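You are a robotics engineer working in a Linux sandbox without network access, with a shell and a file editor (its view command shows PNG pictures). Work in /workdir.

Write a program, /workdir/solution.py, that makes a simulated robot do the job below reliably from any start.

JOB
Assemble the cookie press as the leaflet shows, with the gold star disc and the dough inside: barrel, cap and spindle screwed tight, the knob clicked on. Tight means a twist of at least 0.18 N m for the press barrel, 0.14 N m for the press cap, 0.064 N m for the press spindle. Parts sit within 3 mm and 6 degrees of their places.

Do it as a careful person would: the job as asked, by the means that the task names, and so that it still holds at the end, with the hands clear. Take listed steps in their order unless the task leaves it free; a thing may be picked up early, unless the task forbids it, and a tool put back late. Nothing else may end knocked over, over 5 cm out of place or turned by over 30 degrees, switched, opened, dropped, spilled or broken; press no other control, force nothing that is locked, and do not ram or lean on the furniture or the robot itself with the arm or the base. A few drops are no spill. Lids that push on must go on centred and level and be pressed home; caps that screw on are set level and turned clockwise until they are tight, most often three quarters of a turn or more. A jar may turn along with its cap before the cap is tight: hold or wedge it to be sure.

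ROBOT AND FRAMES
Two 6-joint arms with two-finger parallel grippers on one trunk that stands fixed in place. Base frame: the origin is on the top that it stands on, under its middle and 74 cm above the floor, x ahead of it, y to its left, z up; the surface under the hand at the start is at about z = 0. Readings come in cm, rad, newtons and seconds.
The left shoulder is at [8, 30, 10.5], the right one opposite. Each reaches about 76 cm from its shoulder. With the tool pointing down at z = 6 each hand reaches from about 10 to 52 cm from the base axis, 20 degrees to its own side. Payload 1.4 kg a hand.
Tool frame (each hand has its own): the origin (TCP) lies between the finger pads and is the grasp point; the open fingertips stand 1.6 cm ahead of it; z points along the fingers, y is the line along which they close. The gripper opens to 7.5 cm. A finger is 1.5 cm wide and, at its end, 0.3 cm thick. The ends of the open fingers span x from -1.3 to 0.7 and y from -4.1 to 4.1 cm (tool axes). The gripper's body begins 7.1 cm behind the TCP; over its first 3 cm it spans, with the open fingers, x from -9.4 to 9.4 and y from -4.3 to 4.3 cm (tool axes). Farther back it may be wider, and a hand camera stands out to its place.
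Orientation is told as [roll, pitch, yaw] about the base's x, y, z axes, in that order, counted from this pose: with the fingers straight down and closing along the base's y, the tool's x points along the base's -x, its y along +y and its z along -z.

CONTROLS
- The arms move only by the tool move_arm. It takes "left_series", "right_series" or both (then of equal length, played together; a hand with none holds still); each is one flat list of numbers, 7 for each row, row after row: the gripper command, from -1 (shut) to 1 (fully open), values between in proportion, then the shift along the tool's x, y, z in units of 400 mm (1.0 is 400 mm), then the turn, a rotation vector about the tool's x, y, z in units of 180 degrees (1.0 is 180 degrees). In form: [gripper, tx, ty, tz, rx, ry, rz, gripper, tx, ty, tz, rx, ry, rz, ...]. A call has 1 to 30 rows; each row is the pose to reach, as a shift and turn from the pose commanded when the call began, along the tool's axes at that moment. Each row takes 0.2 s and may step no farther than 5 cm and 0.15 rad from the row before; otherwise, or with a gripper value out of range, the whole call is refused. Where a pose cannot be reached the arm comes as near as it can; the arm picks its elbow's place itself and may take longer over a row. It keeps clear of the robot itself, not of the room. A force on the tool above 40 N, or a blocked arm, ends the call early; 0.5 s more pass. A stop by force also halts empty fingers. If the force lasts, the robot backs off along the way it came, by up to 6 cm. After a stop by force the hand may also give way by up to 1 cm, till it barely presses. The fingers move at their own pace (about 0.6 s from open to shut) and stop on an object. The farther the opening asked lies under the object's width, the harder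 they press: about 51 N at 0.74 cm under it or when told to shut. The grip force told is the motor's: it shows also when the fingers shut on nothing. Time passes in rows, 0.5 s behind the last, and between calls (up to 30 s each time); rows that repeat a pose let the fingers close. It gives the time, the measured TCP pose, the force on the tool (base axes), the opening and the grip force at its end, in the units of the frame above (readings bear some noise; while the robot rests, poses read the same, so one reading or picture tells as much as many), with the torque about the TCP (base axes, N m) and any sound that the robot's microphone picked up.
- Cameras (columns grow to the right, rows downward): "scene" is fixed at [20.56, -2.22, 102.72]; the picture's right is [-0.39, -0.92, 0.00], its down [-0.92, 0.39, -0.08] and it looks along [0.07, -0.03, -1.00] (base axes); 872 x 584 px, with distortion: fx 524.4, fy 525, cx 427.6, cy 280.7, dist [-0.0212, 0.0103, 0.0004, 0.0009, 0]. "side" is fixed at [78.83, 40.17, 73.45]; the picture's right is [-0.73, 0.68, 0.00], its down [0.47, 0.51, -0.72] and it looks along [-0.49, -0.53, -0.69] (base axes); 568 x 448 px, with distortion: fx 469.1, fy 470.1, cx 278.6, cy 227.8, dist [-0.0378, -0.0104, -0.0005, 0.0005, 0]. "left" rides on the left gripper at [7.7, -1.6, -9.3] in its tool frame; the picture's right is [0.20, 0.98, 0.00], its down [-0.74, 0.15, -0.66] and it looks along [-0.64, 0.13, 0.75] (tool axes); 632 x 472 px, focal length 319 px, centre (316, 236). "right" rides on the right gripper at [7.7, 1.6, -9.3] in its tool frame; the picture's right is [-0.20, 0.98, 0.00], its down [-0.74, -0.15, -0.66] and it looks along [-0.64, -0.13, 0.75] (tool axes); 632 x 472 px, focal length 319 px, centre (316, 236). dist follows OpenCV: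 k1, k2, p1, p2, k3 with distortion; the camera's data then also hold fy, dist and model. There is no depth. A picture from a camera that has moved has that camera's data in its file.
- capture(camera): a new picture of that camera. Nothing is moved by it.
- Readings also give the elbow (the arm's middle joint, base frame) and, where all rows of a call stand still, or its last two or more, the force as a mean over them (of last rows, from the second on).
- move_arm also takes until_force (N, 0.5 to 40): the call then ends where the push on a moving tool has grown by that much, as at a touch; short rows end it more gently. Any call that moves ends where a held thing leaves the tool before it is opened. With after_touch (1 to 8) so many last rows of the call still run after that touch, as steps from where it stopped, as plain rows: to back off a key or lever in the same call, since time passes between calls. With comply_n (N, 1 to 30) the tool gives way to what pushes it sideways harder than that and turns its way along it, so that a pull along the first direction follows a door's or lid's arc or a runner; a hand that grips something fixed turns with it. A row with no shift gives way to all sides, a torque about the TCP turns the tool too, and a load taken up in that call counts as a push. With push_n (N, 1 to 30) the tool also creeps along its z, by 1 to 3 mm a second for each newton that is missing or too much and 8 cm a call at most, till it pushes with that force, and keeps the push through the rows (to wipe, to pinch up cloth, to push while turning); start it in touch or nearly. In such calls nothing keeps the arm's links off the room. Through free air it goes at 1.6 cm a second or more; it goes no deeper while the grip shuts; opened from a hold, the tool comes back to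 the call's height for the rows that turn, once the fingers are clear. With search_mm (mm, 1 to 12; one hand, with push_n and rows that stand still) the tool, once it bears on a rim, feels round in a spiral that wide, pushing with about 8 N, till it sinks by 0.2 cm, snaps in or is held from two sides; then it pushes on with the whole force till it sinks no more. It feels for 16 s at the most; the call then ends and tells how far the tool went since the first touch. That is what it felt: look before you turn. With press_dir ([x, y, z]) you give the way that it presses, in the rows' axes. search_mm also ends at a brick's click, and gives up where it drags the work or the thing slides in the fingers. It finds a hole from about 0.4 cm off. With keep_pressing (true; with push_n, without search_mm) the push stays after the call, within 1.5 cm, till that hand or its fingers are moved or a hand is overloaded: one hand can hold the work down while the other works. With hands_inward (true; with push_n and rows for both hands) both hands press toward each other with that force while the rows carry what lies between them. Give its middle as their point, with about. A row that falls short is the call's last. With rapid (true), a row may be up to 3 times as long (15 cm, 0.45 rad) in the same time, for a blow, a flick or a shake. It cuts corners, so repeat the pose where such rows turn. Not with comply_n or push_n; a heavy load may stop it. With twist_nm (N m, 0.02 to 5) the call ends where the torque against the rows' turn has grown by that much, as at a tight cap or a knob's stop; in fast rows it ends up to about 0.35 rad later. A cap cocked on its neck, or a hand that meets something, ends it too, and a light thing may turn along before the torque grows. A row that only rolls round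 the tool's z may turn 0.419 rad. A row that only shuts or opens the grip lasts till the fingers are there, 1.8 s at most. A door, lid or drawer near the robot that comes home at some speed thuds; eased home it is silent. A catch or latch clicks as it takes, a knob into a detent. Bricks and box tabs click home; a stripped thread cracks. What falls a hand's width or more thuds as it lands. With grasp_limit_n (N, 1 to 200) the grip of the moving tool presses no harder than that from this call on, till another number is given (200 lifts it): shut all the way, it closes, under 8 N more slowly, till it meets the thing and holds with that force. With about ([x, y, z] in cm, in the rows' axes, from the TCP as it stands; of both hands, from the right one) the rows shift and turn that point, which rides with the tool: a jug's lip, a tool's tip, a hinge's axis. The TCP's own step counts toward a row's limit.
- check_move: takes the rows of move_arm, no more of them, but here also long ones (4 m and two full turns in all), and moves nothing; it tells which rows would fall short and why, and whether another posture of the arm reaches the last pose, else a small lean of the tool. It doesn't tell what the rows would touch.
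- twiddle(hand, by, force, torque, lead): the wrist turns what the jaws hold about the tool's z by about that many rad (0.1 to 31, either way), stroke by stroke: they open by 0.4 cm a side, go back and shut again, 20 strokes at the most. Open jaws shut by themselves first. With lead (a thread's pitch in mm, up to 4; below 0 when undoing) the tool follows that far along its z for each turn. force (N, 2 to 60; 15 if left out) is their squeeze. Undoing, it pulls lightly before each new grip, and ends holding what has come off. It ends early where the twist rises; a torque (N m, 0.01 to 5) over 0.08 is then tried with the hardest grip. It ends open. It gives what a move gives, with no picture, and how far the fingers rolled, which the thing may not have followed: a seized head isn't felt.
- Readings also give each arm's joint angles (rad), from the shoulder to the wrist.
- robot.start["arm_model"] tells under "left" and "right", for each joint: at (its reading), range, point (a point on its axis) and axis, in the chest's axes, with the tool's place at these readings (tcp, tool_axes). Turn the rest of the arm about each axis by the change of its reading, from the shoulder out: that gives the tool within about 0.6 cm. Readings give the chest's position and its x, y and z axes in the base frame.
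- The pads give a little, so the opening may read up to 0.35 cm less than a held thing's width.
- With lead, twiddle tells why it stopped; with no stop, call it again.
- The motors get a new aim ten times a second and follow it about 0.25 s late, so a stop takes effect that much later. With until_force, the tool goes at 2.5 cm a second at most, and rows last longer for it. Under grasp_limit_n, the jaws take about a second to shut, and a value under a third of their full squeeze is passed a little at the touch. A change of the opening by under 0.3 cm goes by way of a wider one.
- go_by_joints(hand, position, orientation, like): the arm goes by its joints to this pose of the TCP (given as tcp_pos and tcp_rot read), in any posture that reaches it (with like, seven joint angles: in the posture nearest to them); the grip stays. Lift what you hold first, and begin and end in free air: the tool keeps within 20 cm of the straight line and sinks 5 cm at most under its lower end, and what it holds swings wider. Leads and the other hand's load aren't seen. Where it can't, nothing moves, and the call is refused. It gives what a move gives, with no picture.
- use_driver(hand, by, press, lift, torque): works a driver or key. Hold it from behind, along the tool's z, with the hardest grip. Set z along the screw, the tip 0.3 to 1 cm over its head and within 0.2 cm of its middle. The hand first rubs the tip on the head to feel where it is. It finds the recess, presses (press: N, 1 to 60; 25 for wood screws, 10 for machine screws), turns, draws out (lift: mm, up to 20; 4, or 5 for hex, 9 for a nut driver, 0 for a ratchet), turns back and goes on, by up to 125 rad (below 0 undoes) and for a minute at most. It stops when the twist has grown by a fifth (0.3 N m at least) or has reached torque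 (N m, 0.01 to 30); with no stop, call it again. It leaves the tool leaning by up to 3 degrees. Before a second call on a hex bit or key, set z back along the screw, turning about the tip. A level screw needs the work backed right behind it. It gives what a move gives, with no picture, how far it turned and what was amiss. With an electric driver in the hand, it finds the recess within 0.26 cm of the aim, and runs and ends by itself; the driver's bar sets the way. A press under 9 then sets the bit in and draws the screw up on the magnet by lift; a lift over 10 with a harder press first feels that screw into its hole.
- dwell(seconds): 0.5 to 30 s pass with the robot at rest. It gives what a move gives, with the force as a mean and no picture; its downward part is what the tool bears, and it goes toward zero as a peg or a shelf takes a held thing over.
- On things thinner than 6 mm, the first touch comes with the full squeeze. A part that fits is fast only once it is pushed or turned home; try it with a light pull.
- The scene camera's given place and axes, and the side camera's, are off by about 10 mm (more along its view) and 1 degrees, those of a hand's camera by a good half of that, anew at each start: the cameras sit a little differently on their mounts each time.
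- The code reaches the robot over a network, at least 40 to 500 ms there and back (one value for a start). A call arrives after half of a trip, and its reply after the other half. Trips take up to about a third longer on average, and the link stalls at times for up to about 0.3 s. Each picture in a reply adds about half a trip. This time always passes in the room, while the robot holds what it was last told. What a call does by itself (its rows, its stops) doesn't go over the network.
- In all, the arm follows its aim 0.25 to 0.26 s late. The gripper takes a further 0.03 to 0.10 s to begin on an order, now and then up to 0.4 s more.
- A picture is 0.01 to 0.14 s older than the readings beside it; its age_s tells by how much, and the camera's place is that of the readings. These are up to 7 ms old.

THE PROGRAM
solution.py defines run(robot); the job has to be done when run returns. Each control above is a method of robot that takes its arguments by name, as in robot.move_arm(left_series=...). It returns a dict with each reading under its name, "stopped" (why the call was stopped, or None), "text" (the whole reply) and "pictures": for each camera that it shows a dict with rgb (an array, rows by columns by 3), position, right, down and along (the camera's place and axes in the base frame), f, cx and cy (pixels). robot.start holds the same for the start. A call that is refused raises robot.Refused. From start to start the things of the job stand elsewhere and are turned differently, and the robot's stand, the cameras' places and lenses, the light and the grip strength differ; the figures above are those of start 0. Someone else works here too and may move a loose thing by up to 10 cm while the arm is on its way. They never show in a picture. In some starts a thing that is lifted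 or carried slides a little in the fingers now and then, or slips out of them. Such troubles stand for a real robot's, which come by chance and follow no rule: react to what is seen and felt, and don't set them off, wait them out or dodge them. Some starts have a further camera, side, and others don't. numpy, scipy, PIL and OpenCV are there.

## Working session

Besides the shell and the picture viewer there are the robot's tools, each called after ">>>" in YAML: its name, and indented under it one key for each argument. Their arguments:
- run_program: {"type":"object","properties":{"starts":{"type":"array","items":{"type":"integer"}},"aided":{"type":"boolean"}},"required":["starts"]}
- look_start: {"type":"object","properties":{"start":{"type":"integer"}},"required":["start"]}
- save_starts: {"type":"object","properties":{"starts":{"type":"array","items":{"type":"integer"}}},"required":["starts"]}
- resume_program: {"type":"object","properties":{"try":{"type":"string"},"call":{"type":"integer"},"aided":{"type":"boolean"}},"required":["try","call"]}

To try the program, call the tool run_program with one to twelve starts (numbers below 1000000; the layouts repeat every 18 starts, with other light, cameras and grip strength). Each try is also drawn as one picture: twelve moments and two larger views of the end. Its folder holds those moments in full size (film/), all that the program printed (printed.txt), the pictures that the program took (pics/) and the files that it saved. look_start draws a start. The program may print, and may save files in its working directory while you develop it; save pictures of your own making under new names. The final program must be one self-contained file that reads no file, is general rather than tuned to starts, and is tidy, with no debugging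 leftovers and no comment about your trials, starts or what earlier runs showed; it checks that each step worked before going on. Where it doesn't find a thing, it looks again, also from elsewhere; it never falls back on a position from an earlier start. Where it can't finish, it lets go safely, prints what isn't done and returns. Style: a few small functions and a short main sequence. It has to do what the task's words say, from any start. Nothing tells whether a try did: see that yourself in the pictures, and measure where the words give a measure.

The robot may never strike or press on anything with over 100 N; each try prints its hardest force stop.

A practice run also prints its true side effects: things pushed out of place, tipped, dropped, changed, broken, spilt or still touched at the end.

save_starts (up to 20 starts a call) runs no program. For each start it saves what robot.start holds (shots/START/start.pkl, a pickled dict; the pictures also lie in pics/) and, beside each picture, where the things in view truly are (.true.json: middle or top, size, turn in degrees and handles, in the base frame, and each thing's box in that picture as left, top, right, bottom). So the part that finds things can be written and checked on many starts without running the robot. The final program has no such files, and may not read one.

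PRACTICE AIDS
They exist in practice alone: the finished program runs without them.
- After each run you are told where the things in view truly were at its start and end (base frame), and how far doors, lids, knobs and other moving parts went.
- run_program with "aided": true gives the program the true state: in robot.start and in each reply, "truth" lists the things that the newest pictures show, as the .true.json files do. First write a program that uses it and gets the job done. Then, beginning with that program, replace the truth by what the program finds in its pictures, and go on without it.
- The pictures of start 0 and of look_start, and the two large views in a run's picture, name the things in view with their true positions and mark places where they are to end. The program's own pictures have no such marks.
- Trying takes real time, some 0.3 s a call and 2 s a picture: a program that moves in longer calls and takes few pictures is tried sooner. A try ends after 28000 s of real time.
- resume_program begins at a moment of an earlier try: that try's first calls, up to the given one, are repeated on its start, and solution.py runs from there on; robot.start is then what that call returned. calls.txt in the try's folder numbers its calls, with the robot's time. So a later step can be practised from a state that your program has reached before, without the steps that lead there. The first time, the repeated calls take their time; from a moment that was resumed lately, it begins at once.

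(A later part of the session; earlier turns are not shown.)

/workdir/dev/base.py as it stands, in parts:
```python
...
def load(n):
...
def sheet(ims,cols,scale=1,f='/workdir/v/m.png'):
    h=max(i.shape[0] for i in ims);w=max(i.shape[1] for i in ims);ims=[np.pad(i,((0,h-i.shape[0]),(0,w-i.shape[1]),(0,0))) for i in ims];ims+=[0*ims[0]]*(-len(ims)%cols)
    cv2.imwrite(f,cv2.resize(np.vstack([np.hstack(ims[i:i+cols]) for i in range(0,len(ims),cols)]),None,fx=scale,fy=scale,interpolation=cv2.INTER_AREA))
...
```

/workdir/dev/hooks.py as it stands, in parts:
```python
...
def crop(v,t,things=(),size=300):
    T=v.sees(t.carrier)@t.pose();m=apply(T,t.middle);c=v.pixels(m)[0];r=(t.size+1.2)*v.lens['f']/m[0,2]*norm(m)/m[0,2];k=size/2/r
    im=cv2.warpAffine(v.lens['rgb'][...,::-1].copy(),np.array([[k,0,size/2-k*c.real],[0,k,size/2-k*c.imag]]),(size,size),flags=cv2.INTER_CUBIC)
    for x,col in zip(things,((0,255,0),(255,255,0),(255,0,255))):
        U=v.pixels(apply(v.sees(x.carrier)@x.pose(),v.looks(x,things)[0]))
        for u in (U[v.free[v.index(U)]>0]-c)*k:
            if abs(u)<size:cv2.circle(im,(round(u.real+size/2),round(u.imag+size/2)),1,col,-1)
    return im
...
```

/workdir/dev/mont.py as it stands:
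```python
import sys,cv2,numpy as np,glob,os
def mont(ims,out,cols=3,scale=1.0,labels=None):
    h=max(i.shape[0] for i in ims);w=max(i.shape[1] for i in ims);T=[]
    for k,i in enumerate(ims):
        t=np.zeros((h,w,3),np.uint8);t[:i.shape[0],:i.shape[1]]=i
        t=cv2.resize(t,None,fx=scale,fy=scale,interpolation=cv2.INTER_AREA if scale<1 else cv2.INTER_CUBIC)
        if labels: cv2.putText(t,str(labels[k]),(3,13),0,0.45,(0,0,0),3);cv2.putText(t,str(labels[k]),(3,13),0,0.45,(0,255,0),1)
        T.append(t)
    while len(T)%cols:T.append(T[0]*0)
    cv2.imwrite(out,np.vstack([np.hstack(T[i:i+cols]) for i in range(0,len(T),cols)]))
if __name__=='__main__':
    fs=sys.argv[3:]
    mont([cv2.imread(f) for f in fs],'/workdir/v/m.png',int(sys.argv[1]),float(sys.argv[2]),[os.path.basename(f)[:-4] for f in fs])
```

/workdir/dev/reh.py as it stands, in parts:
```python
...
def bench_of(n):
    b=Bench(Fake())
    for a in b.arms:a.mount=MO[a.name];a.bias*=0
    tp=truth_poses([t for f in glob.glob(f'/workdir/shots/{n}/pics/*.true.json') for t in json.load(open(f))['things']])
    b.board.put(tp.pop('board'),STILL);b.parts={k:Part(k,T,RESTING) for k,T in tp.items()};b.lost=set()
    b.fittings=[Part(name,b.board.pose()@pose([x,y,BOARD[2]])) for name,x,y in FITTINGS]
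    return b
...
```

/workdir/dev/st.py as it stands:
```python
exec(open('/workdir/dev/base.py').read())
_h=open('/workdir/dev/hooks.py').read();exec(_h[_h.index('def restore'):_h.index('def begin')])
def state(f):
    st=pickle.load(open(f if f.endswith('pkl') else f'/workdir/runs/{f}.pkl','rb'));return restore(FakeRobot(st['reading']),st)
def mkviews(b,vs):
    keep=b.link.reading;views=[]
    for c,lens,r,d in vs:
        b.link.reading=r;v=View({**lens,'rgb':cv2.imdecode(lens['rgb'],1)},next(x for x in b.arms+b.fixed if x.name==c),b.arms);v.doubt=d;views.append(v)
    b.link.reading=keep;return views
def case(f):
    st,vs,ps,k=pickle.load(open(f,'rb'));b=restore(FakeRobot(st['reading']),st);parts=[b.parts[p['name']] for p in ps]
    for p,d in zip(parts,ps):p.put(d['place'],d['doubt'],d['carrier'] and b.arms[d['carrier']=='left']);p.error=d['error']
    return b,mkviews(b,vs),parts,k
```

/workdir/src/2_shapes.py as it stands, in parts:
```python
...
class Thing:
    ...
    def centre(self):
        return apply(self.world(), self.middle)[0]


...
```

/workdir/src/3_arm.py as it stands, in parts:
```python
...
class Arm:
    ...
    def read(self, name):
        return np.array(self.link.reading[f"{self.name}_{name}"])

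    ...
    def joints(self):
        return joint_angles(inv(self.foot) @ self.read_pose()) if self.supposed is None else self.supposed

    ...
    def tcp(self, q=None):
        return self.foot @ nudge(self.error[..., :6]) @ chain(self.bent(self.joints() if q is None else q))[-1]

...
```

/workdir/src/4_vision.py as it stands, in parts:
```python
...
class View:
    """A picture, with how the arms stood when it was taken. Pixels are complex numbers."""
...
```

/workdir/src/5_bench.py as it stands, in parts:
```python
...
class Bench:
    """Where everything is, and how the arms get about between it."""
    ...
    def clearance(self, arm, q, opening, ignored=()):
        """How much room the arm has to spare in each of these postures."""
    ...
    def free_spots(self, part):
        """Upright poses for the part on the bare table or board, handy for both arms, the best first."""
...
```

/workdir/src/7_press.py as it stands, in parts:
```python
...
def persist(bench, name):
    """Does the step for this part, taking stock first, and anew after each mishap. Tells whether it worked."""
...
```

>>> run_program:
  starts: [18,19,20,22,27,29]
  aided: true

```text
start 18: the program ran to its end; ended at 744 s after 397 calls; force stops 0; side effects: none; picture: runs/032_start18/film.png
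truly, at the start (base frame, cm): press foot ring middle [22.1, -13.2, 1.7], turned -160.0 degrees; star disc middle [30.5, 13.2, 2.8], turned -90.0 degrees; sealing ring middle [38.5, 11.7, 2.8], turned -90.0 degrees; dough roll middle [36.0, -18.3, 5.2], turned 89.0 degrees; press piston middle [47.1, -3.3, 2.8], turned -122.0 degrees; press barrel middle [46.6, 6.0, 6.7], turned -138.0 degrees; press cap middle [47.3, -13.4, 2.7], turned -4.0 degrees; press spindle middle [46.3, -25.1, 2.1], turned -44.0 degrees; press knob middle [32.6, -3.3, 2.6], turned 131.0 degrees; slit disc middle [30.5, 21.2, 2.8], turned -90.0 degrees; cookie press board middle [43.0, -1.8, 2.1], turned -90.0 degrees; leaflet middle [71.0, -4.3, 13.3], turned -91.0 degrees
truly, at the end (base frame, cm): press foot ring middle [18.0, -2.8, 1.7], turned -59.0 degrees; star disc middle [17.9, -2.8, 1.4], turned -137.0 degrees; sealing ring middle [18.0, -2.8, 1.8], turned -44.0 degrees; dough roll middle [36.0, -18.3, 5.2], turned 89.0 degrees; press piston middle [47.1, -3.3, 2.8], turned -122.0 degrees; press barrel middle [18.0, -2.8, 7.5], turned 54.0 degrees; press cap middle [47.3, -13.4, 2.7], turned -4.0 degrees; press spindle middle [46.3, -25.1, 2.2], turned -44.0 degrees; press knob middle [32.6, -3.3, 2.6], turned 131.0 degrees; slit disc middle [30.5, 21.2, 2.8], turned -90.0 degrees; cookie press board middle [43.0, -1.8, 2.1], turned -90.0 degrees
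At the disc: the disc does not sit right.
At the barrel: the barrel does not sit right.
At the barrel: I find no way to handle the barrel.
At the barrel: I find no way to handle the barrel.
left: ['barrel', 'dough', 'piston', 'cap', 'spindle', 'knob']
took 1403 calls 397

start 19: the program did not end by itself; ended at 86 s after 59 calls; force stops 0; side effects: none; picture: runs/032_start19/film.png
truly, at the start (base frame, cm): press foot ring middle [20.1, -8.6, 2.5], turned -56.0 degrees; star disc middle [25.7, 13.6, 2.8], turned -91.0 degrees; sealing ring middle [33.7, 12.0, 2.8], turned -91.0 degrees; dough roll middle [23.8, 2.8, 5.2], turned -5.0 degrees; press piston middle [43.6, -19.7, 2.8], turned 30.0 degrees; press barrel middle [43.9, 18.0, 6.7], turned 14.0 degrees; press cap middle [16.6, -22.6, 1.5], turned 95.0 degrees; press spindle middle [27.2, -36.2, 2.1], turned -48.0 degrees; press knob middle [40.0, 3.1, 2.6], turned 178.0 degrees; slit disc middle [25.8, 21.6, 2.8], turned -91.0 degrees; cookie press board middle [37.9, -1.6, 2.1], turned -91.0 degrees; leaflet middle [66.0, -2.8, 13.3], turned -90.0 degrees
truly, at the end (base frame, cm): press foot ring middle [20.1, -8.6, 2.5], turned -56.0 degrees; star disc middle [25.7, 13.6, 2.8], turned -91.0 degrees; sealing ring middle [33.7, 12.0, 2.8], turned -91.0 degrees; dough roll middle [23.8, 2.8, 5.2], turned -5.0 degrees; press piston middle [43.6, -19.7, 2.8], turned 30.0 degrees; press barrel middle [43.9, 18.0, 6.7], turned 14.0 degrees; press cap middle [16.6, -22.6, 1.5], turned 95.0 degrees; press spindle middle [27.2, -36.2, 2.1], turned -48.0 degrees; press knob middle [40.0, 3.1, 2.6], turned 178.0 degrees; slit disc middle [25.8, 21.6, 2.8], turned -91.0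 degrees; cookie press board middle [37.9, -1.6, 2.1], turned -91.0 degrees

start 20: the program ran to its end; ended at 1209 s after 572 calls; force stops 0; side effects: none; picture: runs/032_start20/film.png
truly, at the start (base frame, cm): press foot ring middle [28.2, -10.0, 2.9], turned 148.0 degrees; star disc middle [30.5, 13.2, 2.8], turned -90.0 degrees; sealing ring middle [38.5, 11.7, 2.8], turned -90.0 degrees; dough roll middle [45.8, 0.0, 5.2], turned 69.0 degrees; press piston middle [38.3, -13.8, 2.8], turned 152.0 degrees; press barrel middle [45.0, 22.2, 6.7], turned 160.0 degrees; press cap middle [23.8, -35.4, 1.5], turned 35.0 degrees; press spindle middle [31.3, -24.6, 2.1], turned -20.0 degrees; press knob middle [20.8, -0.7, 1.4], turned 105.0 degrees; slit disc middle [30.5, 21.2, 2.8], turned -90.0 degrees; cookie press board middle [43.0, -1.8, 2.1], turned -90.0 degrees; leaflet middle [71.0, -2.8, 13.3], turned -90.0 degrees
truly, at the end (base frame, cm): press foot ring middle [33.3, -2.3, 2.9], turned 45.0 degrees; dough roll middle [33.4, -2.4, 6.8], turned 59.0 degrees; press piston middle [38.3, -13.8, 2.8], turned 152.0 degrees; press barrel middle [33.3, -2.3, 8.7], turned 3.0 degrees; press cap middle [23.8, -35.4, 1.5], turned 35.0 degrees; press spindle middle [31.3, -24.6, 2.1], turned -20.0 degrees; press knob middle [20.8, -0.7, 1.4], turned 105.0 degrees; slit disc middle [30.5, 21.2, 2.8], turned -90.0 degrees
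At the dough: I don't see the dough at the press.
At the dough: I don't see the dough at the press.
At the dough: I don't see the dough at the press.
left: ['dough', 'piston', 'cap', 'spindle', 'knob']
took 2133 calls 572

start 22: the program did not end by itself; ended at 94 s after 59 calls; force stops 0; side effects: none; picture: runs/032_start22/film.png
truly, at the start (base frame, cm): press foot ring middle [21.2, -11.4, 1.7], turned 34.0 degrees; star disc middle [30.5, 13.2, 2.8], turned -90.0 degrees; sealing ring middle [38.5, 11.7, 2.8], turned -90.0 degrees; dough roll middle [23.9, 4.4, 4.0], turned -156.0 degrees; press piston middle [32.7, -32.7, 2.8], turned 55.0 degrees; press barrel middle [46.3, 19.4, 6.7], turned -158.0 degrees; press cap middle [49.4, -10.5, 2.7], turned -22.0 degrees; press spindle middle [36.9, -5.1, 2.1], turned -13.0 degrees; press knob middle [43.5, -36.5, 2.6], turned 83.0 degrees; slit disc middle [30.5, 21.2, 2.8], turned -90.0 degrees; cookie press board middle [43.0, -1.8, 2.1], turned -90.0 degrees; leaflet middle [70.9, -10.1, 13.3], turned -88.0 degrees
truly, at the end (base frame, cm): press foot ring middle [21.2, -11.4, 1.7], turned 34.0 degrees; star disc middle [30.5, 13.2, 2.8], turned -90.0 degrees; sealing ring middle [38.5, 11.7, 2.8], turned -90.0 degrees; dough roll middle [23.9, 4.4, 4.0], turned -156.0 degrees; press piston middle [32.7, -32.7, 2.8], turned 55.0 degrees; press barrel middle [46.3, 19.4, 6.7], turned -158.0 degrees; press cap middle [49.4, -10.5, 2.7], turned -22.0 degrees; press spindle middle [36.9, -5.1, 2.1], turned -13.0 degrees; press knob middle [43.5, -36.5, 2.6], turned 83.0 degrees; slit disc middle [30.5, 21.2, 2.8], turned -90.0 degrees; cookie press board middle [43.0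, -1.8, 2.1], turned -90.0 degrees

start 27: the program ran to its end; ended at 1183 s after 553 calls; force stops 0; side effects: none; picture: runs/032_start27/film.png
truly, at the start (base frame, cm): press foot ring middle [33.5, -33.6, 2.9], turned -163.0 degrees; star disc middle [29.8, 13.7, 2.8], turned -90.0 degrees; sealing ring middle [37.8, 12.2, 2.8], turned -90.0 degrees; dough roll middle [44.4, 11.8, 5.2], turned -102.0 degrees; press piston middle [27.5, -12.3, 2.8], turned -126.0 degrees; press barrel middle [48.3, -2.9, 6.7], turned -46.0 degrees; press cap middle [45.2, -18.7, 2.7], turned -106.0 degrees; press spindle middle [22.9, -31.1, 4.3], turned 134.0 degrees; press knob middle [36.3, -14.2, 2.6], turned -22.0 degrees; slit disc middle [29.8, 21.7, 2.8], turned -90.0 degrees; cookie press board middle [42.2, -1.3, 2.1], turned -90.0 degrees; leaflet middle [70.1, -4.5, 13.3], turned -90.0 degrees
truly, at the end (base frame, cm): press foot ring middle [20.8, 1.2, 1.7], turned 100.0 degrees; dough roll middle [20.8, 1.2, 5.6], turned -111.0 degrees; press piston middle [27.5, -12.3, 2.8], turned -126.0 degrees; press barrel middle [20.8, 1.2, 7.5], turned 179.0 degrees; press cap middle [45.2, -18.7, 2.7], turned -106.0 degrees; press spindle middle [22.9, -31.1, 4.3], turned 134.0 degrees; press knob middle [36.3, -14.2, 2.6], turned -22.0 degrees; slit disc middle [29.8, 21.7, 2.8], turned -90.0 degrees; cookie press board middle [42.2, -1.3, 2.1], turned -90.0 degrees
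At the foot: the foot is not where I saw it.
At the dough: I don't see the dough at the press.
At the dough: I don't see the dough at the press.
At the dough: I don't see the dough at the press.
left: ['dough', 'piston', 'cap', 'spindle', 'knob']
took 1985 calls 553

start 29: the program did not end by itself; ended at 94 s after 59 calls; force stops 0; side effects: none; picture: runs/032_start29/film.png
truly, at the start (base frame, cm): press foot ring middle [27.7, -10.6, 1.7], turned -115.0 degrees; star disc middle [35.5, 13.2, 2.8], turned -90.0 degrees; sealing ring middle [43.5, 11.7, 2.8], turned -90.0 degrees; dough roll middle [48.9, -16.7, 5.2], turned -31.0 degrees; press piston middle [29.1, -20.9, 1.6], turned -71.0 degrees; press barrel middle [48.4, 21.0, 6.7], turned 9.0 degrees; press cap middle [44.2, -27.9, 2.7], turned -19.0 degrees; press spindle middle [28.5, -2.0, 4.3], turned -103.0 degrees; press knob middle [47.1, -37.3, 2.6], turned 81.0 degrees; slit disc middle [35.5, 21.2, 2.8], turned -90.0 degrees; cookie press board middle [48.0, -1.8, 2.1], turned -90.0 degrees; leaflet middle [76.2, -3.9, 13.3], turned -88.0 degrees
truly, at the end (base frame, cm): press foot ring middle [27.7, -10.6, 1.7], turned -115.0 degrees; star disc middle [35.5, 13.2, 2.8], turned -90.0 degrees; sealing ring middle [43.5, 11.7, 2.8], turned -90.0 degrees; dough roll middle [48.9, -16.7, 5.2], turned -31.0 degrees; press piston middle [29.1, -20.9, 1.6], turned -71.0 degrees; press barrel middle [48.4, 21.0, 6.7], turned 9.0 degrees; press cap middle [44.2, -27.9, 2.7], turned -19.0 degrees; press spindle middle [28.5, -2.0, 4.3], turned -103.0 degrees; press knob middle [47.1, -37.3, 2.6], turned 81.0 degrees; slit disc middle [35.5, 21.2, 2.8], turned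 -90.0 degrees
```

```bash
cd /workdir; for s in 19 22 29; do ls runs/032_start$s; cat runs/032_start$s/printed.txt | tail -5; tail -2 runs/032_start$s/calls.txt | cut -c1-200; cat runs/032_start$s/notes.txt | tail -3; done; for s in 18 20 27; do grep -m3 -E "learned|seek seal|SAVED survey" runs/032_start$s/notes.txt | cut -c1-100; done; free -m; nproc; cat /sys/fs/cgroup/memory.max /sys/fs/cgroup/memory.events 2>/dev/null
```

```text
calls.txt
film
film.png
pics
printed.txt
solution.py
58 81.2 s capture
59 85.6 s move_arm
calls.txt
film
film.png
pics
printed.txt
solution.py
58 89.3 s capture
59 93.7 s move_arm
calls.txt
film
film.png
pics
printed.txt
solution.py
58 89.8 s capture
59 94.3 s move_arm
[59 288s] seek seal 1.30 [37.27 12.16  2.86] [-0.  0.  1.]
[59 359s] learned 18 [0.72 0.66 0.6  0.64 0.59 0.65 0.63 0.64 0.57 0.58 0.66 0.63 0.51 0.63 0.58 0.6
[60 390s] SAVED survey
[59 264s] seek seal 1.36 [38.65 11.96  2.87] [-0.  0.  1.]
[59 329s] learned 18 [0.7  0.68 0.65 0.66 0.68 0.58 0.68 0.66 0.63 0.57 0.67 0.69 0.66 0.71 0.65 0.6
[60 350s] SAVED survey
[59 275s] seek seal 1.25 [37.13 12.61  2.88] [-0. -0.  1.]
[59 336s] learned 18 [0.71 0.69 0.72 0.7  0.68 0.74 0.68 0.68 0.71 0.68 0.71 0.72 0.68 0.74 0.71 0.6
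[60 362s] SAVED survey
               total        used        free      shared  buff/cache   available
Mem:            3984         370        3534          13         301        3613
Swap:              0           0           0
2cat: runs/032_start19/notes.txt: No such file or directory
cat: runs/032_start22/notes.txt: No such file or directory
cat: runs/032_start29/notes.txt: No such file or directory
```

```bash
grep "^L" /tmp/reh.txt | tail -14
```

```text
L 4 40s |foot r-0/0.5 [ 21. -10.] |disc l-0/2.2 |seal l-0/2.2 |barr l25/0.5 r-0/-25.0 r-0/0.0 l80/3.2 |doug l25/1.8 |pist r15/1.5 |cap r15/2.1 r-0/-25.0 l30/0.0 r75/3.5 |spin l95/3.2 r20/-4.5 l30/0.0 r70/3.3 |knob r50/4.2
L 5 35s |foot l15/1.0 [37. -3.] |disc l-10/2.7 !! I find no way to handle the disc !! I find no way to handle the disc !! I find no way to handle the disc |seal l10/2.9 !! I find no way to handle the seal !! I find no way to handle the seal !! I find no way to handle the seal |barr r80/4.2 r20/-12.5 r20/0.0 l80/3.6 |doug r80/3.0 |pist r25/1.7 |cap r-30/2.9 r30/-10.2 l30/0.0 r80/3.6 |spin r65/2.2 r50/-6.8 r30/0.0 l70/3.2 |knob r145/4.3 Hl35/2.9
L 6 28s |foot l-0/0.5 [21.  1.] |disc l-0/2.1 |seal l-0/2.5 |barr l25/0.5 l-0/-24.0 l30/0.0 r75/3.6 |doug r25/1.9 |pist r15/1.5 |cap r25/2.2 l10/-16.8 r30/0.0 l75/3.3 |spin l50/2.0 r30/-5.2 r30/0.0 l70/2.8 |knob l35/1.6
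L 7 34s |foot r-0/0.5 [20. -5.] |disc l-0/2.1 |seal l-0/2.5 |barr l25/0.5 r-0/-25.0 r-0/0.0 l80/3.3 |doug l25/1.7 |pist r15/1.4 |cap r15/2.5 r-0/-25.0 r20/0.0 l75/3.4 |spin r80/3.9 r30/-6.2 r20/0.0 l70/2.9 |knob l35/1.4
L 8 35s |foot r-0/0.8 [19. -6.] |disc l-0/2.1 |seal l-0/2.4 |barr l25/0.5 r-0/-25.0 r10/0.0 l80/3.5 |doug r25/1.8 |pist r15/1.9 |cap r15/2.1 r-0/-25.0 r20/0.0 l80/3.4 |spin r-65/5.4 r30/-7.2 r20/0.0 l70/2.9 |knob l50/1.7
L 9 33s |foot r-0/0.5 [21.  1.] |disc l-0/2.1 |seal l-0/2.5 |barr r25/0.6 r-0/-24.0 r-0/0.0 l80/3.3 |doug l25/1.7 |pist r15/1.4 |cap r15/2.1 l10/-16.8 r20/0.0 l75/3.5 |spin r35/1.5 r30/-5.2 r30/0.0 l70/2.8 |knob l35/1.4
L 10 34s |foot l-0/0.6 [21. -4.] |disc l-0/2.1 |seal l-0/2.2 |barr l25/0.5 r-0/-25.0 r30/0.0 l75/3.5 |doug r25/1.7 |pist r15/1.8 |cap r15/2.1 r10/-17.8 l30/0.0 r75/3.3 |spin l50/1.3 r30/-6.2 r20/0.0 l70/2.9 |knob l35/1.4
L 11 38s |foot r-0/0.6 [16. -5.] |disc l-0/2.1 |seal l-0/2.4 |barr l25/0.5 r10/-15.8 r10/0.0 l80/4.1 |doug r25/1.7 |pist r15/1.5 |cap r15/2.1 r10/-13.8 r10/0.0 l75/3.5 |spin l35/0.8 r30/-6.2 l30/0.0 r70/3.3 |knob r35/3.7
L 12 31s |foot r-0/0.5 [20. -7.] |disc l-0/2.1 |seal l-0/2.2 |barr l25/0.5 r-0/-25.0 r-0/0.0 l80/3.4 |doug l25/1.7 |pist r15/1.4 |cap r15/2.1 r-0/-25.0 r20/0.0 l75/3.4 |spin r65/2.7 r30/-7.2 r20/0.0 l70/3.0 |knob l35/1.9
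L 13 48s |foot l15/1.0 [29.  4.] |disc l-0/2.1 |seal l-0/2.1 |barr l25/0.5 l10/-17.8 l10/0.0 r80/2.9 |doug r95/3.9 Hl25/2.7 |pist r25/1.7 |cap r-30/3.2 l20/-12.5 r20/0.0 l80/3.1 |spin r80/2.5 l40/-7.0 l30/0.0 r70/2.6 |knob r35/1.7
L 14 114s |foot r-0/0.7 [33. -9.] |disc r-0/2.8 |seal l-0/3.0 |barr r25/0.5 r10/-17.8 r10/0.0 l80/3.3 |doug r25/1.8 |pist r25/1.8 |cap r15/2.2 r10/-12.8 r20/0.0 l80/3.2 |spin r35/0.8 r40/-7.0 r30/0.0 l70/2.6 |knob r35/1.6
L 15 91s |foot r-0/0.5 [17.  1.] |disc l-0/2.1 |seal l-0/2.2 |barr l25/0.5 r10/-13.8 r20/0.0 l80/3.6 |doug l25/1.7 |pist r15/1.4 |cap r15/2.1 l10/-11.8 l30/0.0 r75/3.3 |spin r-65/2.6 r30/-5.2 l30/0.0 r70/3.1 |knob l35/1.4
L 16 44s |foot l-0/0.9 [21.  0.] |disc l-0/2.1 |seal l-0/2.4 |barr l25/0.6 r-0/-24.0 r-0/0.0 l80/3.3 |doug l25/1.8 |pist r-30/2.0 |cap r-30/2.3 l10/-16.8 r30/0.0 l75/3.3 |spin r95/3.0 r30/-5.2 r30/0.0 l70/2.8 |knob r35/1.4
L 17 23s |foot r-0/0.7 [33. -3.] |disc l-0/2.2 |seal l-0/2.5 |barr l25/0.5 r10/-13.8 l20/0.0 r80/3.9 |doug l95/4.2 |pist r25/1.7 |cap r-30/2.6 r20/-11.5 r20/0.0 l80/3.4 |spin r35/0.9 r40/-7.0 r30/0.0 l70/2.6 |knob r35/1.6
```

```bash
cd /workdir && dmesg 2>/dev/null | grep -i -E "oom|killed" | tail -4 | cut -c1-200; grep -v -E "^  |seek|fits" runs/032_start18/notes.txt | cut -c1-170 | sed 's/\] ax \[[^]]*\]/]/g' | head -150
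```

```text
[59 359s] learned 18 [0.72 0.66 0.6  0.64 0.59 0.65 0.63 0.64 0.57 0.58 0.66 0.63 0.51 0.63 0.58 0.61 0.64 0.64]
[60 390s] SAVED survey
[67 400s] SAVED foot0
[67 401s] plan foot goal 0 of 6 0.54
[67 401s] close_on foot right 0.54 lean -0.00 h 2.40 [ 20.85 -12.92   1.67]
[72 412s] refit 1.05 foot [-0.11  0.07 -0.01]
[75 422s]  width 5.89 miss [-0.01  0.02 -0.02] bias [-1.65 -2.05 -1.93 -0.63  1.6   1.32]
[78 427s] refit 0.88 foot [-0.03 -0.03 -0.01]
[82 446s] refit 0.98 foot [-0.01  0.   -0.  ]
[88 460s] refit 1.10 foot [ 0.02 -0.05 -0.01]
[96 474s] SAVED disc0
[96 475s] plan disc goal 0 of 7 2.10
[96 475s] close_on disc left 2.10 lean -0.00 h 0.17 [29.34 13.57  2.78]
[100 482s] refit 0.75 disc [-0.14  0.04  0.  ]
[103 491s]  width 4.76 miss [0.02 0.   0.01] bias [-0.69 -0.81 -3.73  1.26  0.88  2.33]
[106 496s] refit 0.38 disc [-0.08  0.02  0.09]
[112 517s] refit 0.70 disc [ 0.12  0.02 -0.16] foot [-0.16  0.13 -0.02]
[112 517s] measure [0.26 5.45 0.03]
[113 520s] TRUE foot [19.3, -3.4, 1.7] t0 y43; disc [19.4, -3.7, 5.7] t1 y-32;
[118 536s] refit 0.68 disc [-0.08  0.01  0.08] foot [ 0.11  0.08 -0.02]
[118 536s] measure [0.11 3.78 0.01]
[119 538s] TRUE foot [19.3, -3.4, 1.7] t0 y43; disc [19.1, -3.6, 4.1] t3 y-32;
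[125 561s] refit 0.67 disc [-0.01  0.    0.01] foot [-0.03  0.01 -0.03]
[125 561s] measure [0.04 3.8  0.  ]
[126 563s] TRUE foot [19.3, -3.4, 1.7] t0 y43; disc [19.2, -3.5, 4.1] t3 y-32;
[131 571s] refit 0.55 disc [-0.06 -0.12  1.82] foot [-0.06 -0.07 -0.04]
[131 571s] measure [0.05 3.04 0.05]
[132 573s] TRUE foot [19.3, -3.4, 1.7] t0 y43; disc [19.2, -3.5, 1.4] t0 y-35;
[132 573s] TROUBLE disc the disc does not sit right
[166 683s] SAVED disc1
[172 696s] refit 0.73 disc [ 0.06 -0.18 -0.06] foot [ 0.07 -0.14 -0.03]
[172 696s] measure [0.05 1.17 0.01]
[173 697s] TRUE foot [19.3, -3.4, 1.7] t0 y43; disc [19.2, -3.5, 1.4] t0 y-35;
[182 712s] SAVED seal0
[182 713s] plan seal goal 0 of 7 2.39
[182 713s] close_on seal left 2.39 lean -0.00 h 0.20 [37.36 12.01  2.84]
[186 722s] refit 1.15 seal [-0.15  0.03  0.01]
[190 735s]  width 4.77 miss [-0.07  0.03 -0.  ] bias [-1.49 -4.41 -0.19  0.09  1.49  2.52]
[193 741s] refit 0.75 seal [ 0.01  0.03 -0.04]
[199 763s] refit 0.87 seal [ 0.01  0.01 -0.02] foot [-0.13  0.13 -0.06]
[199 763s] measure [0.27 5.24 0.  ]
[200 766s] TRUE foot [19.3, -3.4, 1.7] t0 y43; seal [19.5, -3.5, 5.4] t0 y58;
[206 788s] refit 0.67 seal [-0.   -0.01 -0.  ] foot [ 0.11  0.09 -0.04]
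[206 788s] measure [0.17 3.83 0.  ]
[207 791s] TRUE foot [19.3, -3.4, 1.7] t0 y43; seal [19.2, -3.6, 4.1] t0 y58;
[211 803s] refit 0.68 seal [ 0.   -0.01 -0.  ] foot [ 0.01 -0.03 -0.03]
[211 803s] measure [0.01 3.82 0.  ]
[212 807s] TRUE foot [19.3, -3.4, 1.7] t0 y43; seal [19.2, -3.4, 4.0] t0 y58;
[217 813s] refit 0.71 seal [-0.01  0.03 -0.2 ] foot [ 0.04  0.06 -0.04]
[217 813s] measure [0.06 1.37 0.02]
[218 816s] TRUE foot [19.3, -3.4, 1.7] t0 y43; seal [19.2, -3.4, 1.8] t0 y58;
[227 836s] SAVED barrel0
[227 837s] plan barrel goal 0 of 7 0.52
[227 837s] close_on barrel left 0.52 lean 25.00 h 9.70 [45.45  6.25  6.72]
[231 847s] refit 1.07 barrel [-0.06 -0.03 -0.  ]
[235 860s]  width 4.83 miss [0.15 0.03 0.21] bias [ 0.58 -1.79 -1.72 -0.33 -0.56 -1.04]
[238 866s] refit 0.93 barrel [-0.12  0.03 -0.02]
[243 885s] refit 0.86 barrel [ 0.05 -0.   -0.  ] foot [-0.07 -0.34 -0.02]
[243 886s] measure [0.71 4.32 0.04]
[244 888s] TRUE foot [19.3, -3.4, 1.7] t0 y43; barrel [19.5, -3.0, 9.8] t3 y160;
[250 913s] refit 0.92 barrel [0.01 0.   0.01] foot [ 0.11  0.07 -0.04]
[250 913s] measure [0.18 3.77 0.01]
[251 916s] TRUE foot [19.3, -3.4, 1.7] t0 y43; barrel [19.1, -3.5, 9.3] t1 y159;
[255 926s] refit 0.89 barrel [-0.01  0.01  0.  ] foot [-0.08 -0.03 -0.04]
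[255 926s] measure [0.05 3.83 0.  ]
[256 929s] TRUE foot [19.3, -3.4, 1.7] t0 y43; barrel [19.3, -3.4, 9.4] t1 y159;
[261 941s] refit 0.96 barrel [-0.01 -0.02  0.01] foot [0.04 0.19 0.02]
[261 941s] measure [0.01 2.85 0.  ]
[262 943s] TRUE foot [19.2, -3.3, 1.7] t1 y43; barrel [19.2, -3.3, 8.4] t1 y159;
[267 950s] refit 0.95 barrel [-0.01  0.   -0.07] foot [-0.01 -0.01  0.01]
[267 950s] measure [0.01 2.84 0.01]
[268 952s] TRUE foot [19.2, -3.3, 1.7] t0 y43; barrel [19.2, -3.3, 8.4] t0 y159;
[276 966s] SAVED barrel_on
[276 966s] close_on foot right -25.00 lean -0.00 h 9.70 [17.95 -3.05  6.93]
[281 977s] refit 1.19 foot [-0.14  0.15 -0.01]
[284 985s]  width 4.86 miss [ 0.03 -0.    0.03] bias [-2.07 -2.58 -2.39  1.12  1.92  1.33]
[288 990s] refit 1.21 foot [ 0.04  0.06 -0.01]
[294 1030s] stroke 0.05 F [ 1.2  2.9 10.3] off [-0.29 -0.06 -0.32] turned 2.13 w 4.86
[296 1035s] TRUE foot [19.1, -3.2, 1.7] t0 y41; seal [19.1, -3.2, 1.8] t0 y56; barrel [19.1, -3.1, 8.2] t0 y-81;
[302 1049s] refit 1.14 foot [ 0.01 -0.01  0.  ]
[308 1086s] stroke 0.09 F [ 0.2  0.9 10.4] off [-0.22 -0.18 -0.47] turned 2.12 w 4.9
[310 1090s] TRUE foot [19.0, -3.2, 1.7] t0 y39; seal [19.0, -3.2, 1.8] t0 y54; barrel [19.1, -3.2, 8.0] t0 y40;
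[316 1107s] refit 1.21 foot [-0.08 -0.03 -0.  ]
[322 1150s] stroke 0.09 F [1.3 2.6 9.9] off [-0.36 -0.21 -0.48] turned 2.12 w 4.83
[324 1156s] TRUE foot [18.8, -3.4, 1.8] t1 y30; seal [18.7, -3.4, 1.9] t1 y46; barrel [18.8, -3.3, 7.9] t1 y165;
[330 1174s] refit 1.21 foot [-0.28 -0.2   0.  ]
[336 1216s] stroke 0.08 F [0.2 1.5 9.8] off [-0.31 -0.19 -0.51] turned 2.13 w 4.91
[338 1221s] TRUE foot [18.7, -3.5, 1.7] t0 y28; seal [18.7, -3.5, 1.8] t0 y44; barrel [18.8, -3.5, 7.6] t0 y-74;
[344 1239s] refit 1.19 foot [-0.02 -0.14  0.02]
[350 1289s] stroke 0.13 F [-0.9  2.3  9.2] off [-0.73  0.46 -0.41] turned 2.14 w 4.82
[352 1295s] TRUE foot [18.0, -2.8, 1.7] t1 y-59; seal [18.0, -2.7, 1.8] t1 y-44; barrel [18.1, -2.8, 7.5] t1 y54;
[359 1310s] refit 0.45 barrel [-0.   -0.2   0.06] foot [-1.07  0.67  0.01]
[359 1310s] measure [1.38 2.06 0.09]
[360 1312s] TRUE foot [18.0, -2.8, 1.7] t0 y-59; barrel [18.0, -2.8, 7.5] t0 y54;
[360 1312s] TROUBLE barrel the barrel does not sit right
[383 1380s] SAVED barrel1
[383 1380s] TROUBLE barrel I find no way to handle the barrel
[389 1389s] refit 0.44 barrel [0.01 0.1  0.02]
[390 1392s] SAVED barrel2
[390 1392s] TROUBLE barrel I find no way to handle the barrel
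[396 1400s] refit 0.43 barrel [-0.01  0.14 -0.09]
[397 1403s] TRUE seal [18.0, -2.8, 1.8] t0 y-44; foot [18.0, -2.8, 1.7] t0 y-59; cap [47.3, -13.4, 2.7] t0 y-4; disc [17.9, -2.8, 1.4] t0 y-137; slit disc [30.5, 21.2, 2.
```

```bash
cd /workdir && for s in 20 27; do grep -v -E "^  " runs/032_start$s/notes.txt | sed -n '/SAVED dough0/,$p' | grep -E "TROUBLE|fits|refit|seek|SAVED" | sed 's/\] ax \[[^]]*\]/]/g' | cut -c1-140 | tail -19; done; python3 dev/mont.py 2 0.8 $(ls runs/032_start20/fit_*dough.jpg | tail -3) $(ls runs/032_start27/fit_*dough.jpg | tail -3) runs/032_start18/fit_0131_disc.jpg runs/032_start18/fit_0172_disc.jpg
```

```text
[529 1907s] seek dough 0.19 [35.78 39.18  4.  ] [0. 0. 1.]
[529 1915s] seek dough 0.29 [ 28.84 -13.52   1.85] [-0.  1. -0.]
[529 1922s] seek dough 0.27 [ 28.84 -10.39   1.85] [-0.  1. -0.]
[530 1937s] SAVED dough2
[535 1945s] fits [0.37 0.   0.37 0.   0.34 0.  ]
[535 1945s] refit 0.00 dough [ 0.   -0.   -0.21] foot [-0.01 -0.04  0.09]
[535 1945s] TROUBLE dough I don't see the dough at the press
[543 1961s] refit 0.34 dough [0.16 0.05 0.01]
[557 1996s] seek dough 0.30 [ 31.22 -35.37   1.85] [ 1.   -0.01  0.  ]
[571 2036s] seek dough 0.13 [ 53.87 -33.97   1.85] [ 1. -0.  0.]
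[571 2047s] seek dough 0.18 [29.79 29.73  1.84] [-0.02 -1.    0.  ]
[571 2055s] seek dough 0.28 [ 28.85 -12.65   1.85] [ 0.01 -1.   -0.  ]
[571 2062s] seek dough 0.11 [ 51.21 -29.48   3.05] [-0.23 -0.97 -0.  ]
[571 2070s] seek dough 0.24 [28.82  4.76  1.85] [-0.01  1.    0.  ]
[571 2078s] seek dough 0.28 [ 28.86 -15.05   1.85] [ 0.01 -1.    0.  ]
[571 2084s] seek dough 0.11 [53.91  0.68  3.05] [0.03 1.   0.  ]
[571 2091s] seek dough 0.19 [35.63 38.82  4.  ] [0. 0. 1.]
[571 2102s] seek dough 0.28 [ 28.84 -13.47   1.85] [-0.  1. -0.]
[571 2109s] seek dough 0.27 [ 28.83 -10.45   1.85] [-0.  1. -0.]
[513 1765s] seek dough 0.13 [27.48  5.52  1.85] [-0.03 -1.   -0.  ]
[513 1769s] seek dough 0.16 [ 49.74 -27.03   3.05] [0.15 0.99 0.  ]
[513 1777s] seek dough 0.18 [ 53.49 -12.19   1.85] [-0.02 -1.   -0.  ]
[513 1785s] seek dough 0.14 [ 51.79 -20.36   3.05] [ 0.01  1.   -0.  ]
[513 1792s] seek dough 0.08 [46.25 -8.45  3.05] [-0.08 -1.    0.  ]
[514 1815s] SAVED dough2
[519 1827s] fits [0.42 0.   0.42 0.   0.41 0.  ]
[519 1827s] refit 0.00 dough [-0.   -0.   -0.14] foot [0.03 0.   0.07]
[519 1827s] TROUBLE dough I don't see the dough at the press
[541 1884s] seek dough 0.29 [ 27.38 -18.07   1.85] [ 0.  1. -0.]
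[552 1917s] seek dough 0.17 [ 29.27 -34.61   1.85] [1.   0.01 0.  ]
[552 1924s] seek dough 0.26 [29.62 31.43  3.05] [-0.03  1.   -0.  ]
[552 1929s] seek dough 0.16 [ 54.74 -21.24   1.85] [ 0.08 -1.   -0.  ]
[552 1934s] seek dough 0.18 [ 50.64 -24.2    3.05] [-0.35 -0.94  0.  ]
[552 1942s] seek dough 0.12 [27.62  5.8   1.85] [-0.06 -1.    0.  ]
[552 1947s] seek dough 0.15 [ 50.35 -24.5    3.05] [-0.01  1.   -0.  ]
[552 1954s] seek dough 0.16 [54.33  5.25  1.85] [0.03 1.   0.  ]
[552 1959s] seek dough 0.14 [ 51.88 -19.2    3.05] [ 0.01  1.   -0.  ]
[552 1964s] seek dough 0.06 [ 47.32 -10.29   3.05] [ 0.01 -1.    0.  ]
```

View /workdir/v/m.png

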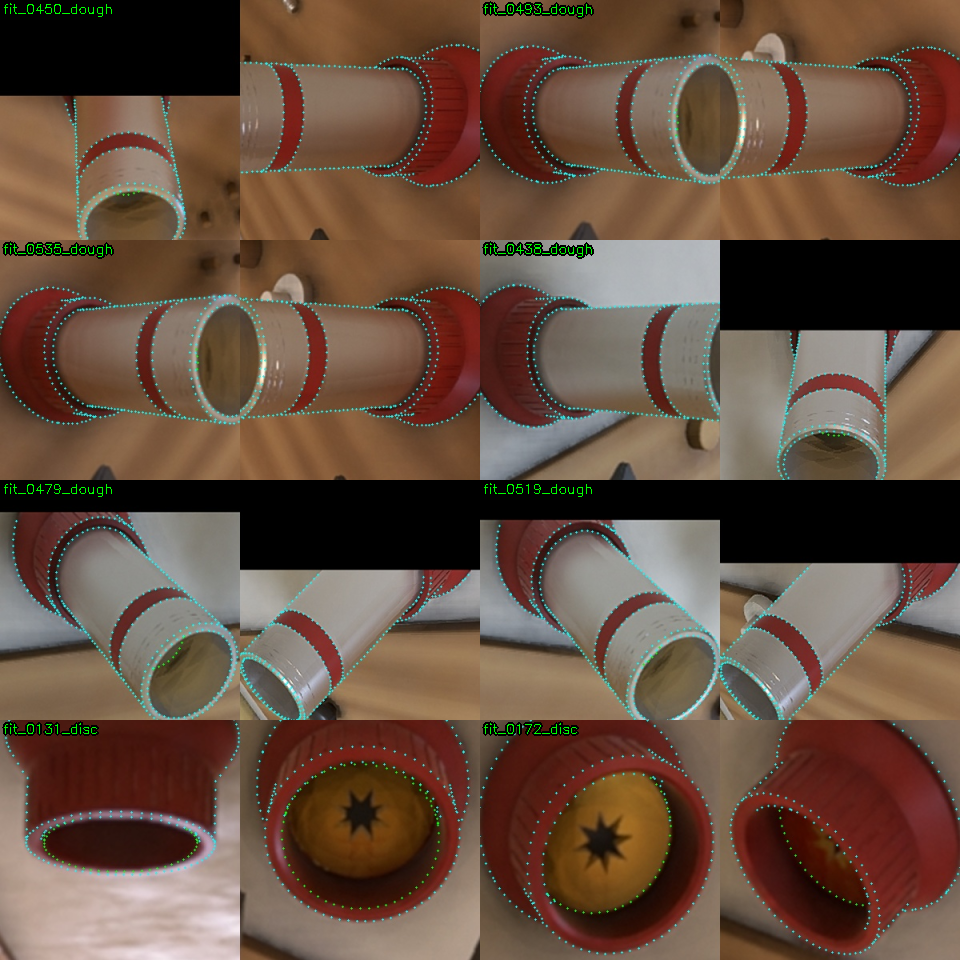

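```bash
cd /workdir && python3 - <<'E'
import json,glob,numpy as np
for n in range(18):
    f=[f for f in glob.glob(f'shots/{n}/pics/*scene*.json') if 'true' not in f][0];d=json.load(open(f));print(n,np.round(d['position']),round(d['f']),end=' | ')
E
ls runs/032_start27/pics | grep scene.png | tr '\n' ' ' | head -c 900; grep -E "SAVED" runs/032_start27/notes.txt runs/032_start20/notes.txt -h | tr '\n' ' '
```

```text
0 [ 21.  -2. 103.] 524 | 1 [16. 18. 99.] 767 | 2 [ 15.  10. 104.] 745 | 3 [  5.  13. 100.] 640 | 4 [ 13.   2. 103.] 644 | 5 [ 21.  10. 101.] 714 | 6 [ 13.  12. 101.] 749 | 7 [ 10.  -4. 103.] 633 | 8 [ 10.   5. 103.] 681 | 9 [ 7. 14. 97.] 741 | 10 [ 11.   0. 100.] 644 | 11 [ 3. -9. 97.] 609 | 12 [ 22.   3. 100.] 672 | 13 [-1. 14. 96.] 771 | 14 [ 15.  23. 101.] 782 | 15 [-4. -0. 99.] 627 | 16 [ 25. -29. 101.] 458 | 17 [ 19.  -1. 102.] 672 | 000_scene.png 007_scene.png 079_scene.png 093_scene.png 141_scene.png 162_scene.png 169_scene.png 175_scene.png 181_scene.png 188_scene.png 211_scene.png 217_scene.png 224_scene.png 230_scene.png 237_scene.png 259_scene.png 266_scene.png 271_scene.png 277_scene.png 283_scene.png 289_scene.png 312_scene.png 327_scene.png 342_scene.png 357_scene.png 372_scene.png 380_scene.png 386_scene.png 418_scene.png 431_scene.png 452_scene.png 459_scene.png 465_scene.png 479_scene.png 523_scene.png 564_scene.png 592_scene.png [60 362s] SAVED survey [67 372s] SAVED foot0 [93 427s] SAVED foot1 [120 494s] SAVED disc0 [165 593s] SAVED seal0 [212 707s] SAVED barrel0 [263 838s] SAVED barrel_on [355 1183s] SAVED barrel_down [399 1347s] SAVED dough0 [472 1621s] SAVED dough1 [514 1815s] SAVED dough2 [60 350s] SAVED survey [67 360s] SAVED foot0 [96 421s] SAVED disc0 [142 556s] SAVED seal0 [187 666s] SAVED barrel0 [244 834s] SAVED barrel_on [364 1279s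] SAVED barrel_down [406 1441s] SAVED dough0 [487 1750s] SAVED dough1 [530 1937s] SAVED dough2 
```

```bash
cd /workdir && cat > /tmp/a.py <<'E'
exec(open('/workdir/dev/st.py').read())
import json
ims=[]
for s in 20,27:
    b=state(f'032_start{s}/state_dough0');p=b.parts['foot']
    fs=sorted(glob.glob(f'runs/032_start{s}/pics/*scene.png'))
    for f in fs[-9],fs[-8],fs[-1]:
        d=json.load(open(f[:-3]+'json'));d['rgb']=cv2.imread(f)[...,::-1].copy()
        v=View(d,b.fixed[0],b.arms);ims.append(crop(v,p,dots=False))
sheet(ims,6,.8)
E
python3 /tmp/a.py
```

```text
(no output)
```

View /workdir/v/m.png

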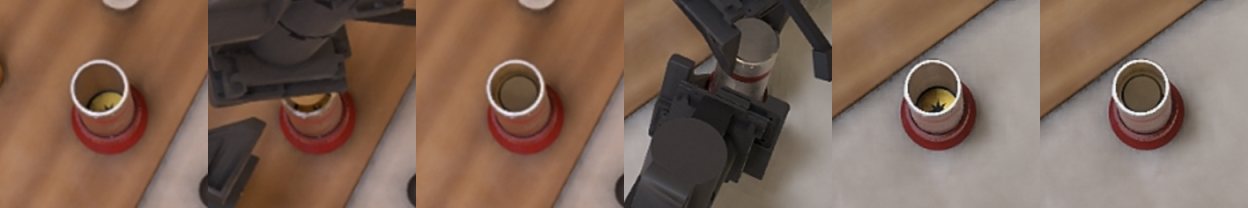

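```bash
cd /workdir && cat > /tmp/a.py <<'E'
import sys;sys.argv=['x']
exec(open('/workdir/dev/reh.py').read())
for n in 3,5,2,17,14,11,15:
    b=bench_of(n);print(n,{k:tuple(p.centre()[:2].round().astype(int).tolist()) for k,p in b.parts.items() if p.centre()[0]<40 and abs(p.centre()[1])<25},[tuple(s[:2,3].tolist()) for s in b.free_spots(b.parts['foot'])])
b=bench_of(3);persist(b,'foot')
_t=Bench.travel
def travel(s,arm,goal):
    try:_t(s,arm,goal)
    except Trouble:
        ends=np.array([arm.joints(),goal]);print(ends,s.clearance(arm,ends,7.5),arm.tcp(ends)[:,:3,3],arm.tcp(ends)[:,:3,2]);raise SystemExit
Bench.travel=travel
persist(b,'disc')
E
python3 /tmp/a.py; grep -h -B1 "refit 0.55 disc" runs/032_start18/notes.txt | head -2
```

```text
3 {'foot': (21, -24), 'disc': (30, 13), 'seal': (38, 12), 'piston': (22, 9), 'barrel': (18, 2), 'spindle': (33, -12), 'knob': (35, 3), 'slit disc': (30, 21)} [(20.0, -13.0), (15.0, -13.0), (19.0, -18.0), (21.0, -8.0), (16.0, -8.0)]
5 {'foot': (36, 3), 'disc': (30, 13), 'seal': (38, 12), 'dough': (21, -17), 'barrel': (20, 0), 'cap': (36, -16), 'slit disc': (30, 21)} [(37.0, -3.0), (35.0, 2.0), (33.0, -6.0), (20.0, 13.0), (21.0, -9.0)]
2 {'foot': (28, -10), 'disc': (30, 13), 'seal': (38, 12), 'piston': (38, -14), 'spindle': (31, -25), 'knob': (21, -1), 'slit disc': (30, 21)} [(33.0, -3.0), (21.0, -13.0), (33.0, 2.0), (16.0, -12.0), (18.0, -17.0)]
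17 {'foot': (38, -11), 'disc': (30, 13), 'seal': (38, 12), 'dough': (21, 5), 'piston': (30, -14), 'spindle': (22, -4), 'slit disc': (30, 21)} [(33.0, -3.0), (34.0, 2.0), (19.0, -15.0), (38.0, -4.0), (15.0, -12.0)]
14 {'foot': (34, -6), 'disc': (30, 13), 'seal': (38, 12), 'dough': (37, 2), 'barrel': (21, -1), 'cap': (31, -21), 'spindle': (21, 7), 'slit disc': (30, 21)} [(33.0, -9.0), (20.0, -15.0), (15.0, -14.0), (17.0, -19.0), (37.0, -12.0)]
11 {'foot': (28, -11), 'disc': (36, 13), 'piston': (29, -21), 'spindle': (28, -2), 'slit disc': (36, 21)} [(16.0, -5.0), (16.0, 0.0), (18.0, -10.0), (17.0, 5.0), (23.0, -11.0)]
15 {'foot': (21, -17), 'disc': (30, 13), 'seal': (38, 12), 'piston': (28, -6), 'knob': (38, -3), 'slit disc': (30, 21)} [(17.0, 1.0), (20.0, 5.0), (15.0, -4.0), (16.0, -9.0), (15.0, 6.0)]
[[-0.   -0.82 -0.01 -0.02  0.    0.  ]
 [ 2.15  0.01  0.74 -0.2  -0.9   0.59]] [2.31 1.08] [[ 21.   -30.    28.  ]
 [ 12.97 -14.21   8.02]] [[ 0.75 -0.   -0.66]
 [ 0.83  0.16 -0.53]]
[131 571s] fits [0.44 0.27 0.43 0.27 0.55 0.55]
[131 571s] refit 0.55 disc [-0.06 -0.12  1.82] ax [-0.02 -0.04 -0.  ] foot [-0.06 -0.07 -0.04] ax [-0. -0. -0.]
```

```bash
cd /workdir && cat runs/032_start27/pics/523_scene.json | tr -d '\n ' | cut -c1-700; echo; ls runs/032_start27/pics | wc -l; ls runs/032_start27/pics | sed -n 60,75p | tr '\n' ' '; cat runs/03[12]*/notes.txt | grep " fits " | python3 -c "
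import sys,numpy as np
n=0;slow=0
for l in sys.stdin:
    a=np.array(l[l.rindex('[')+1:l.rindex(']')].split(),float).reshape(-1,2);n+=1;slow+=a[0,0]<.5
    s=a[:,0]+a[:,1]/2
    if a[0,0]>.42 and s.max()-s[0]>.03:print(l.strip())
print(n,slow)"; du -sh runs; df -h /workdir | tail -1
```

```text
{"position":[5.63,7.69,97.76],"right":[-0.5988,-0.8009,0.0],"down":[-0.7502,0.5609,-0.35],"along":[0.2803,-0.2096,-0.9368],"f":718.3,"cx":427.6,"cy":280.7,"fy":719.1,"dist":[-0.0212,0.0103,0.0004,0.0009,0],"model":"radial","age_s":0.108}

310
106_left.png 109_left.json 109_left.png 116_right.json 116_right.png 124_right.json 124_right.png 127_right.json 127_right.png 134_right.json 134_right.png 141_scene.json 141_scene.png 142_side.json 142_side.png 147_left.json [131 571s] fits [0.44 0.27 0.43 0.27 0.55 0.55]
[217 813s] fits [0.51 0.54 0.51 0.71 0.52 0.68]
[243 885s] fits [0.58 0.84 0.63 0.86]
[355 1258s] fits [0.45 0.68 0.55 0.91 0.54 0.91]
[124 502s] fits [0.58 0.67 0.66 0.72]
[130 516s] fits [0.59 0.52 0.66 0.55]
[136 533s] fits [0.52 0.42 0.61 0.51]
[346 1164s] fits [0.55 0.64 0.67 0.9 ]
[527 1845s] fits [0.49 0.52 0.51 0.54 0.5  0.54]
459 37
1.4G	runs
/dev/vda        252G  2.9G   79G   4% /
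```

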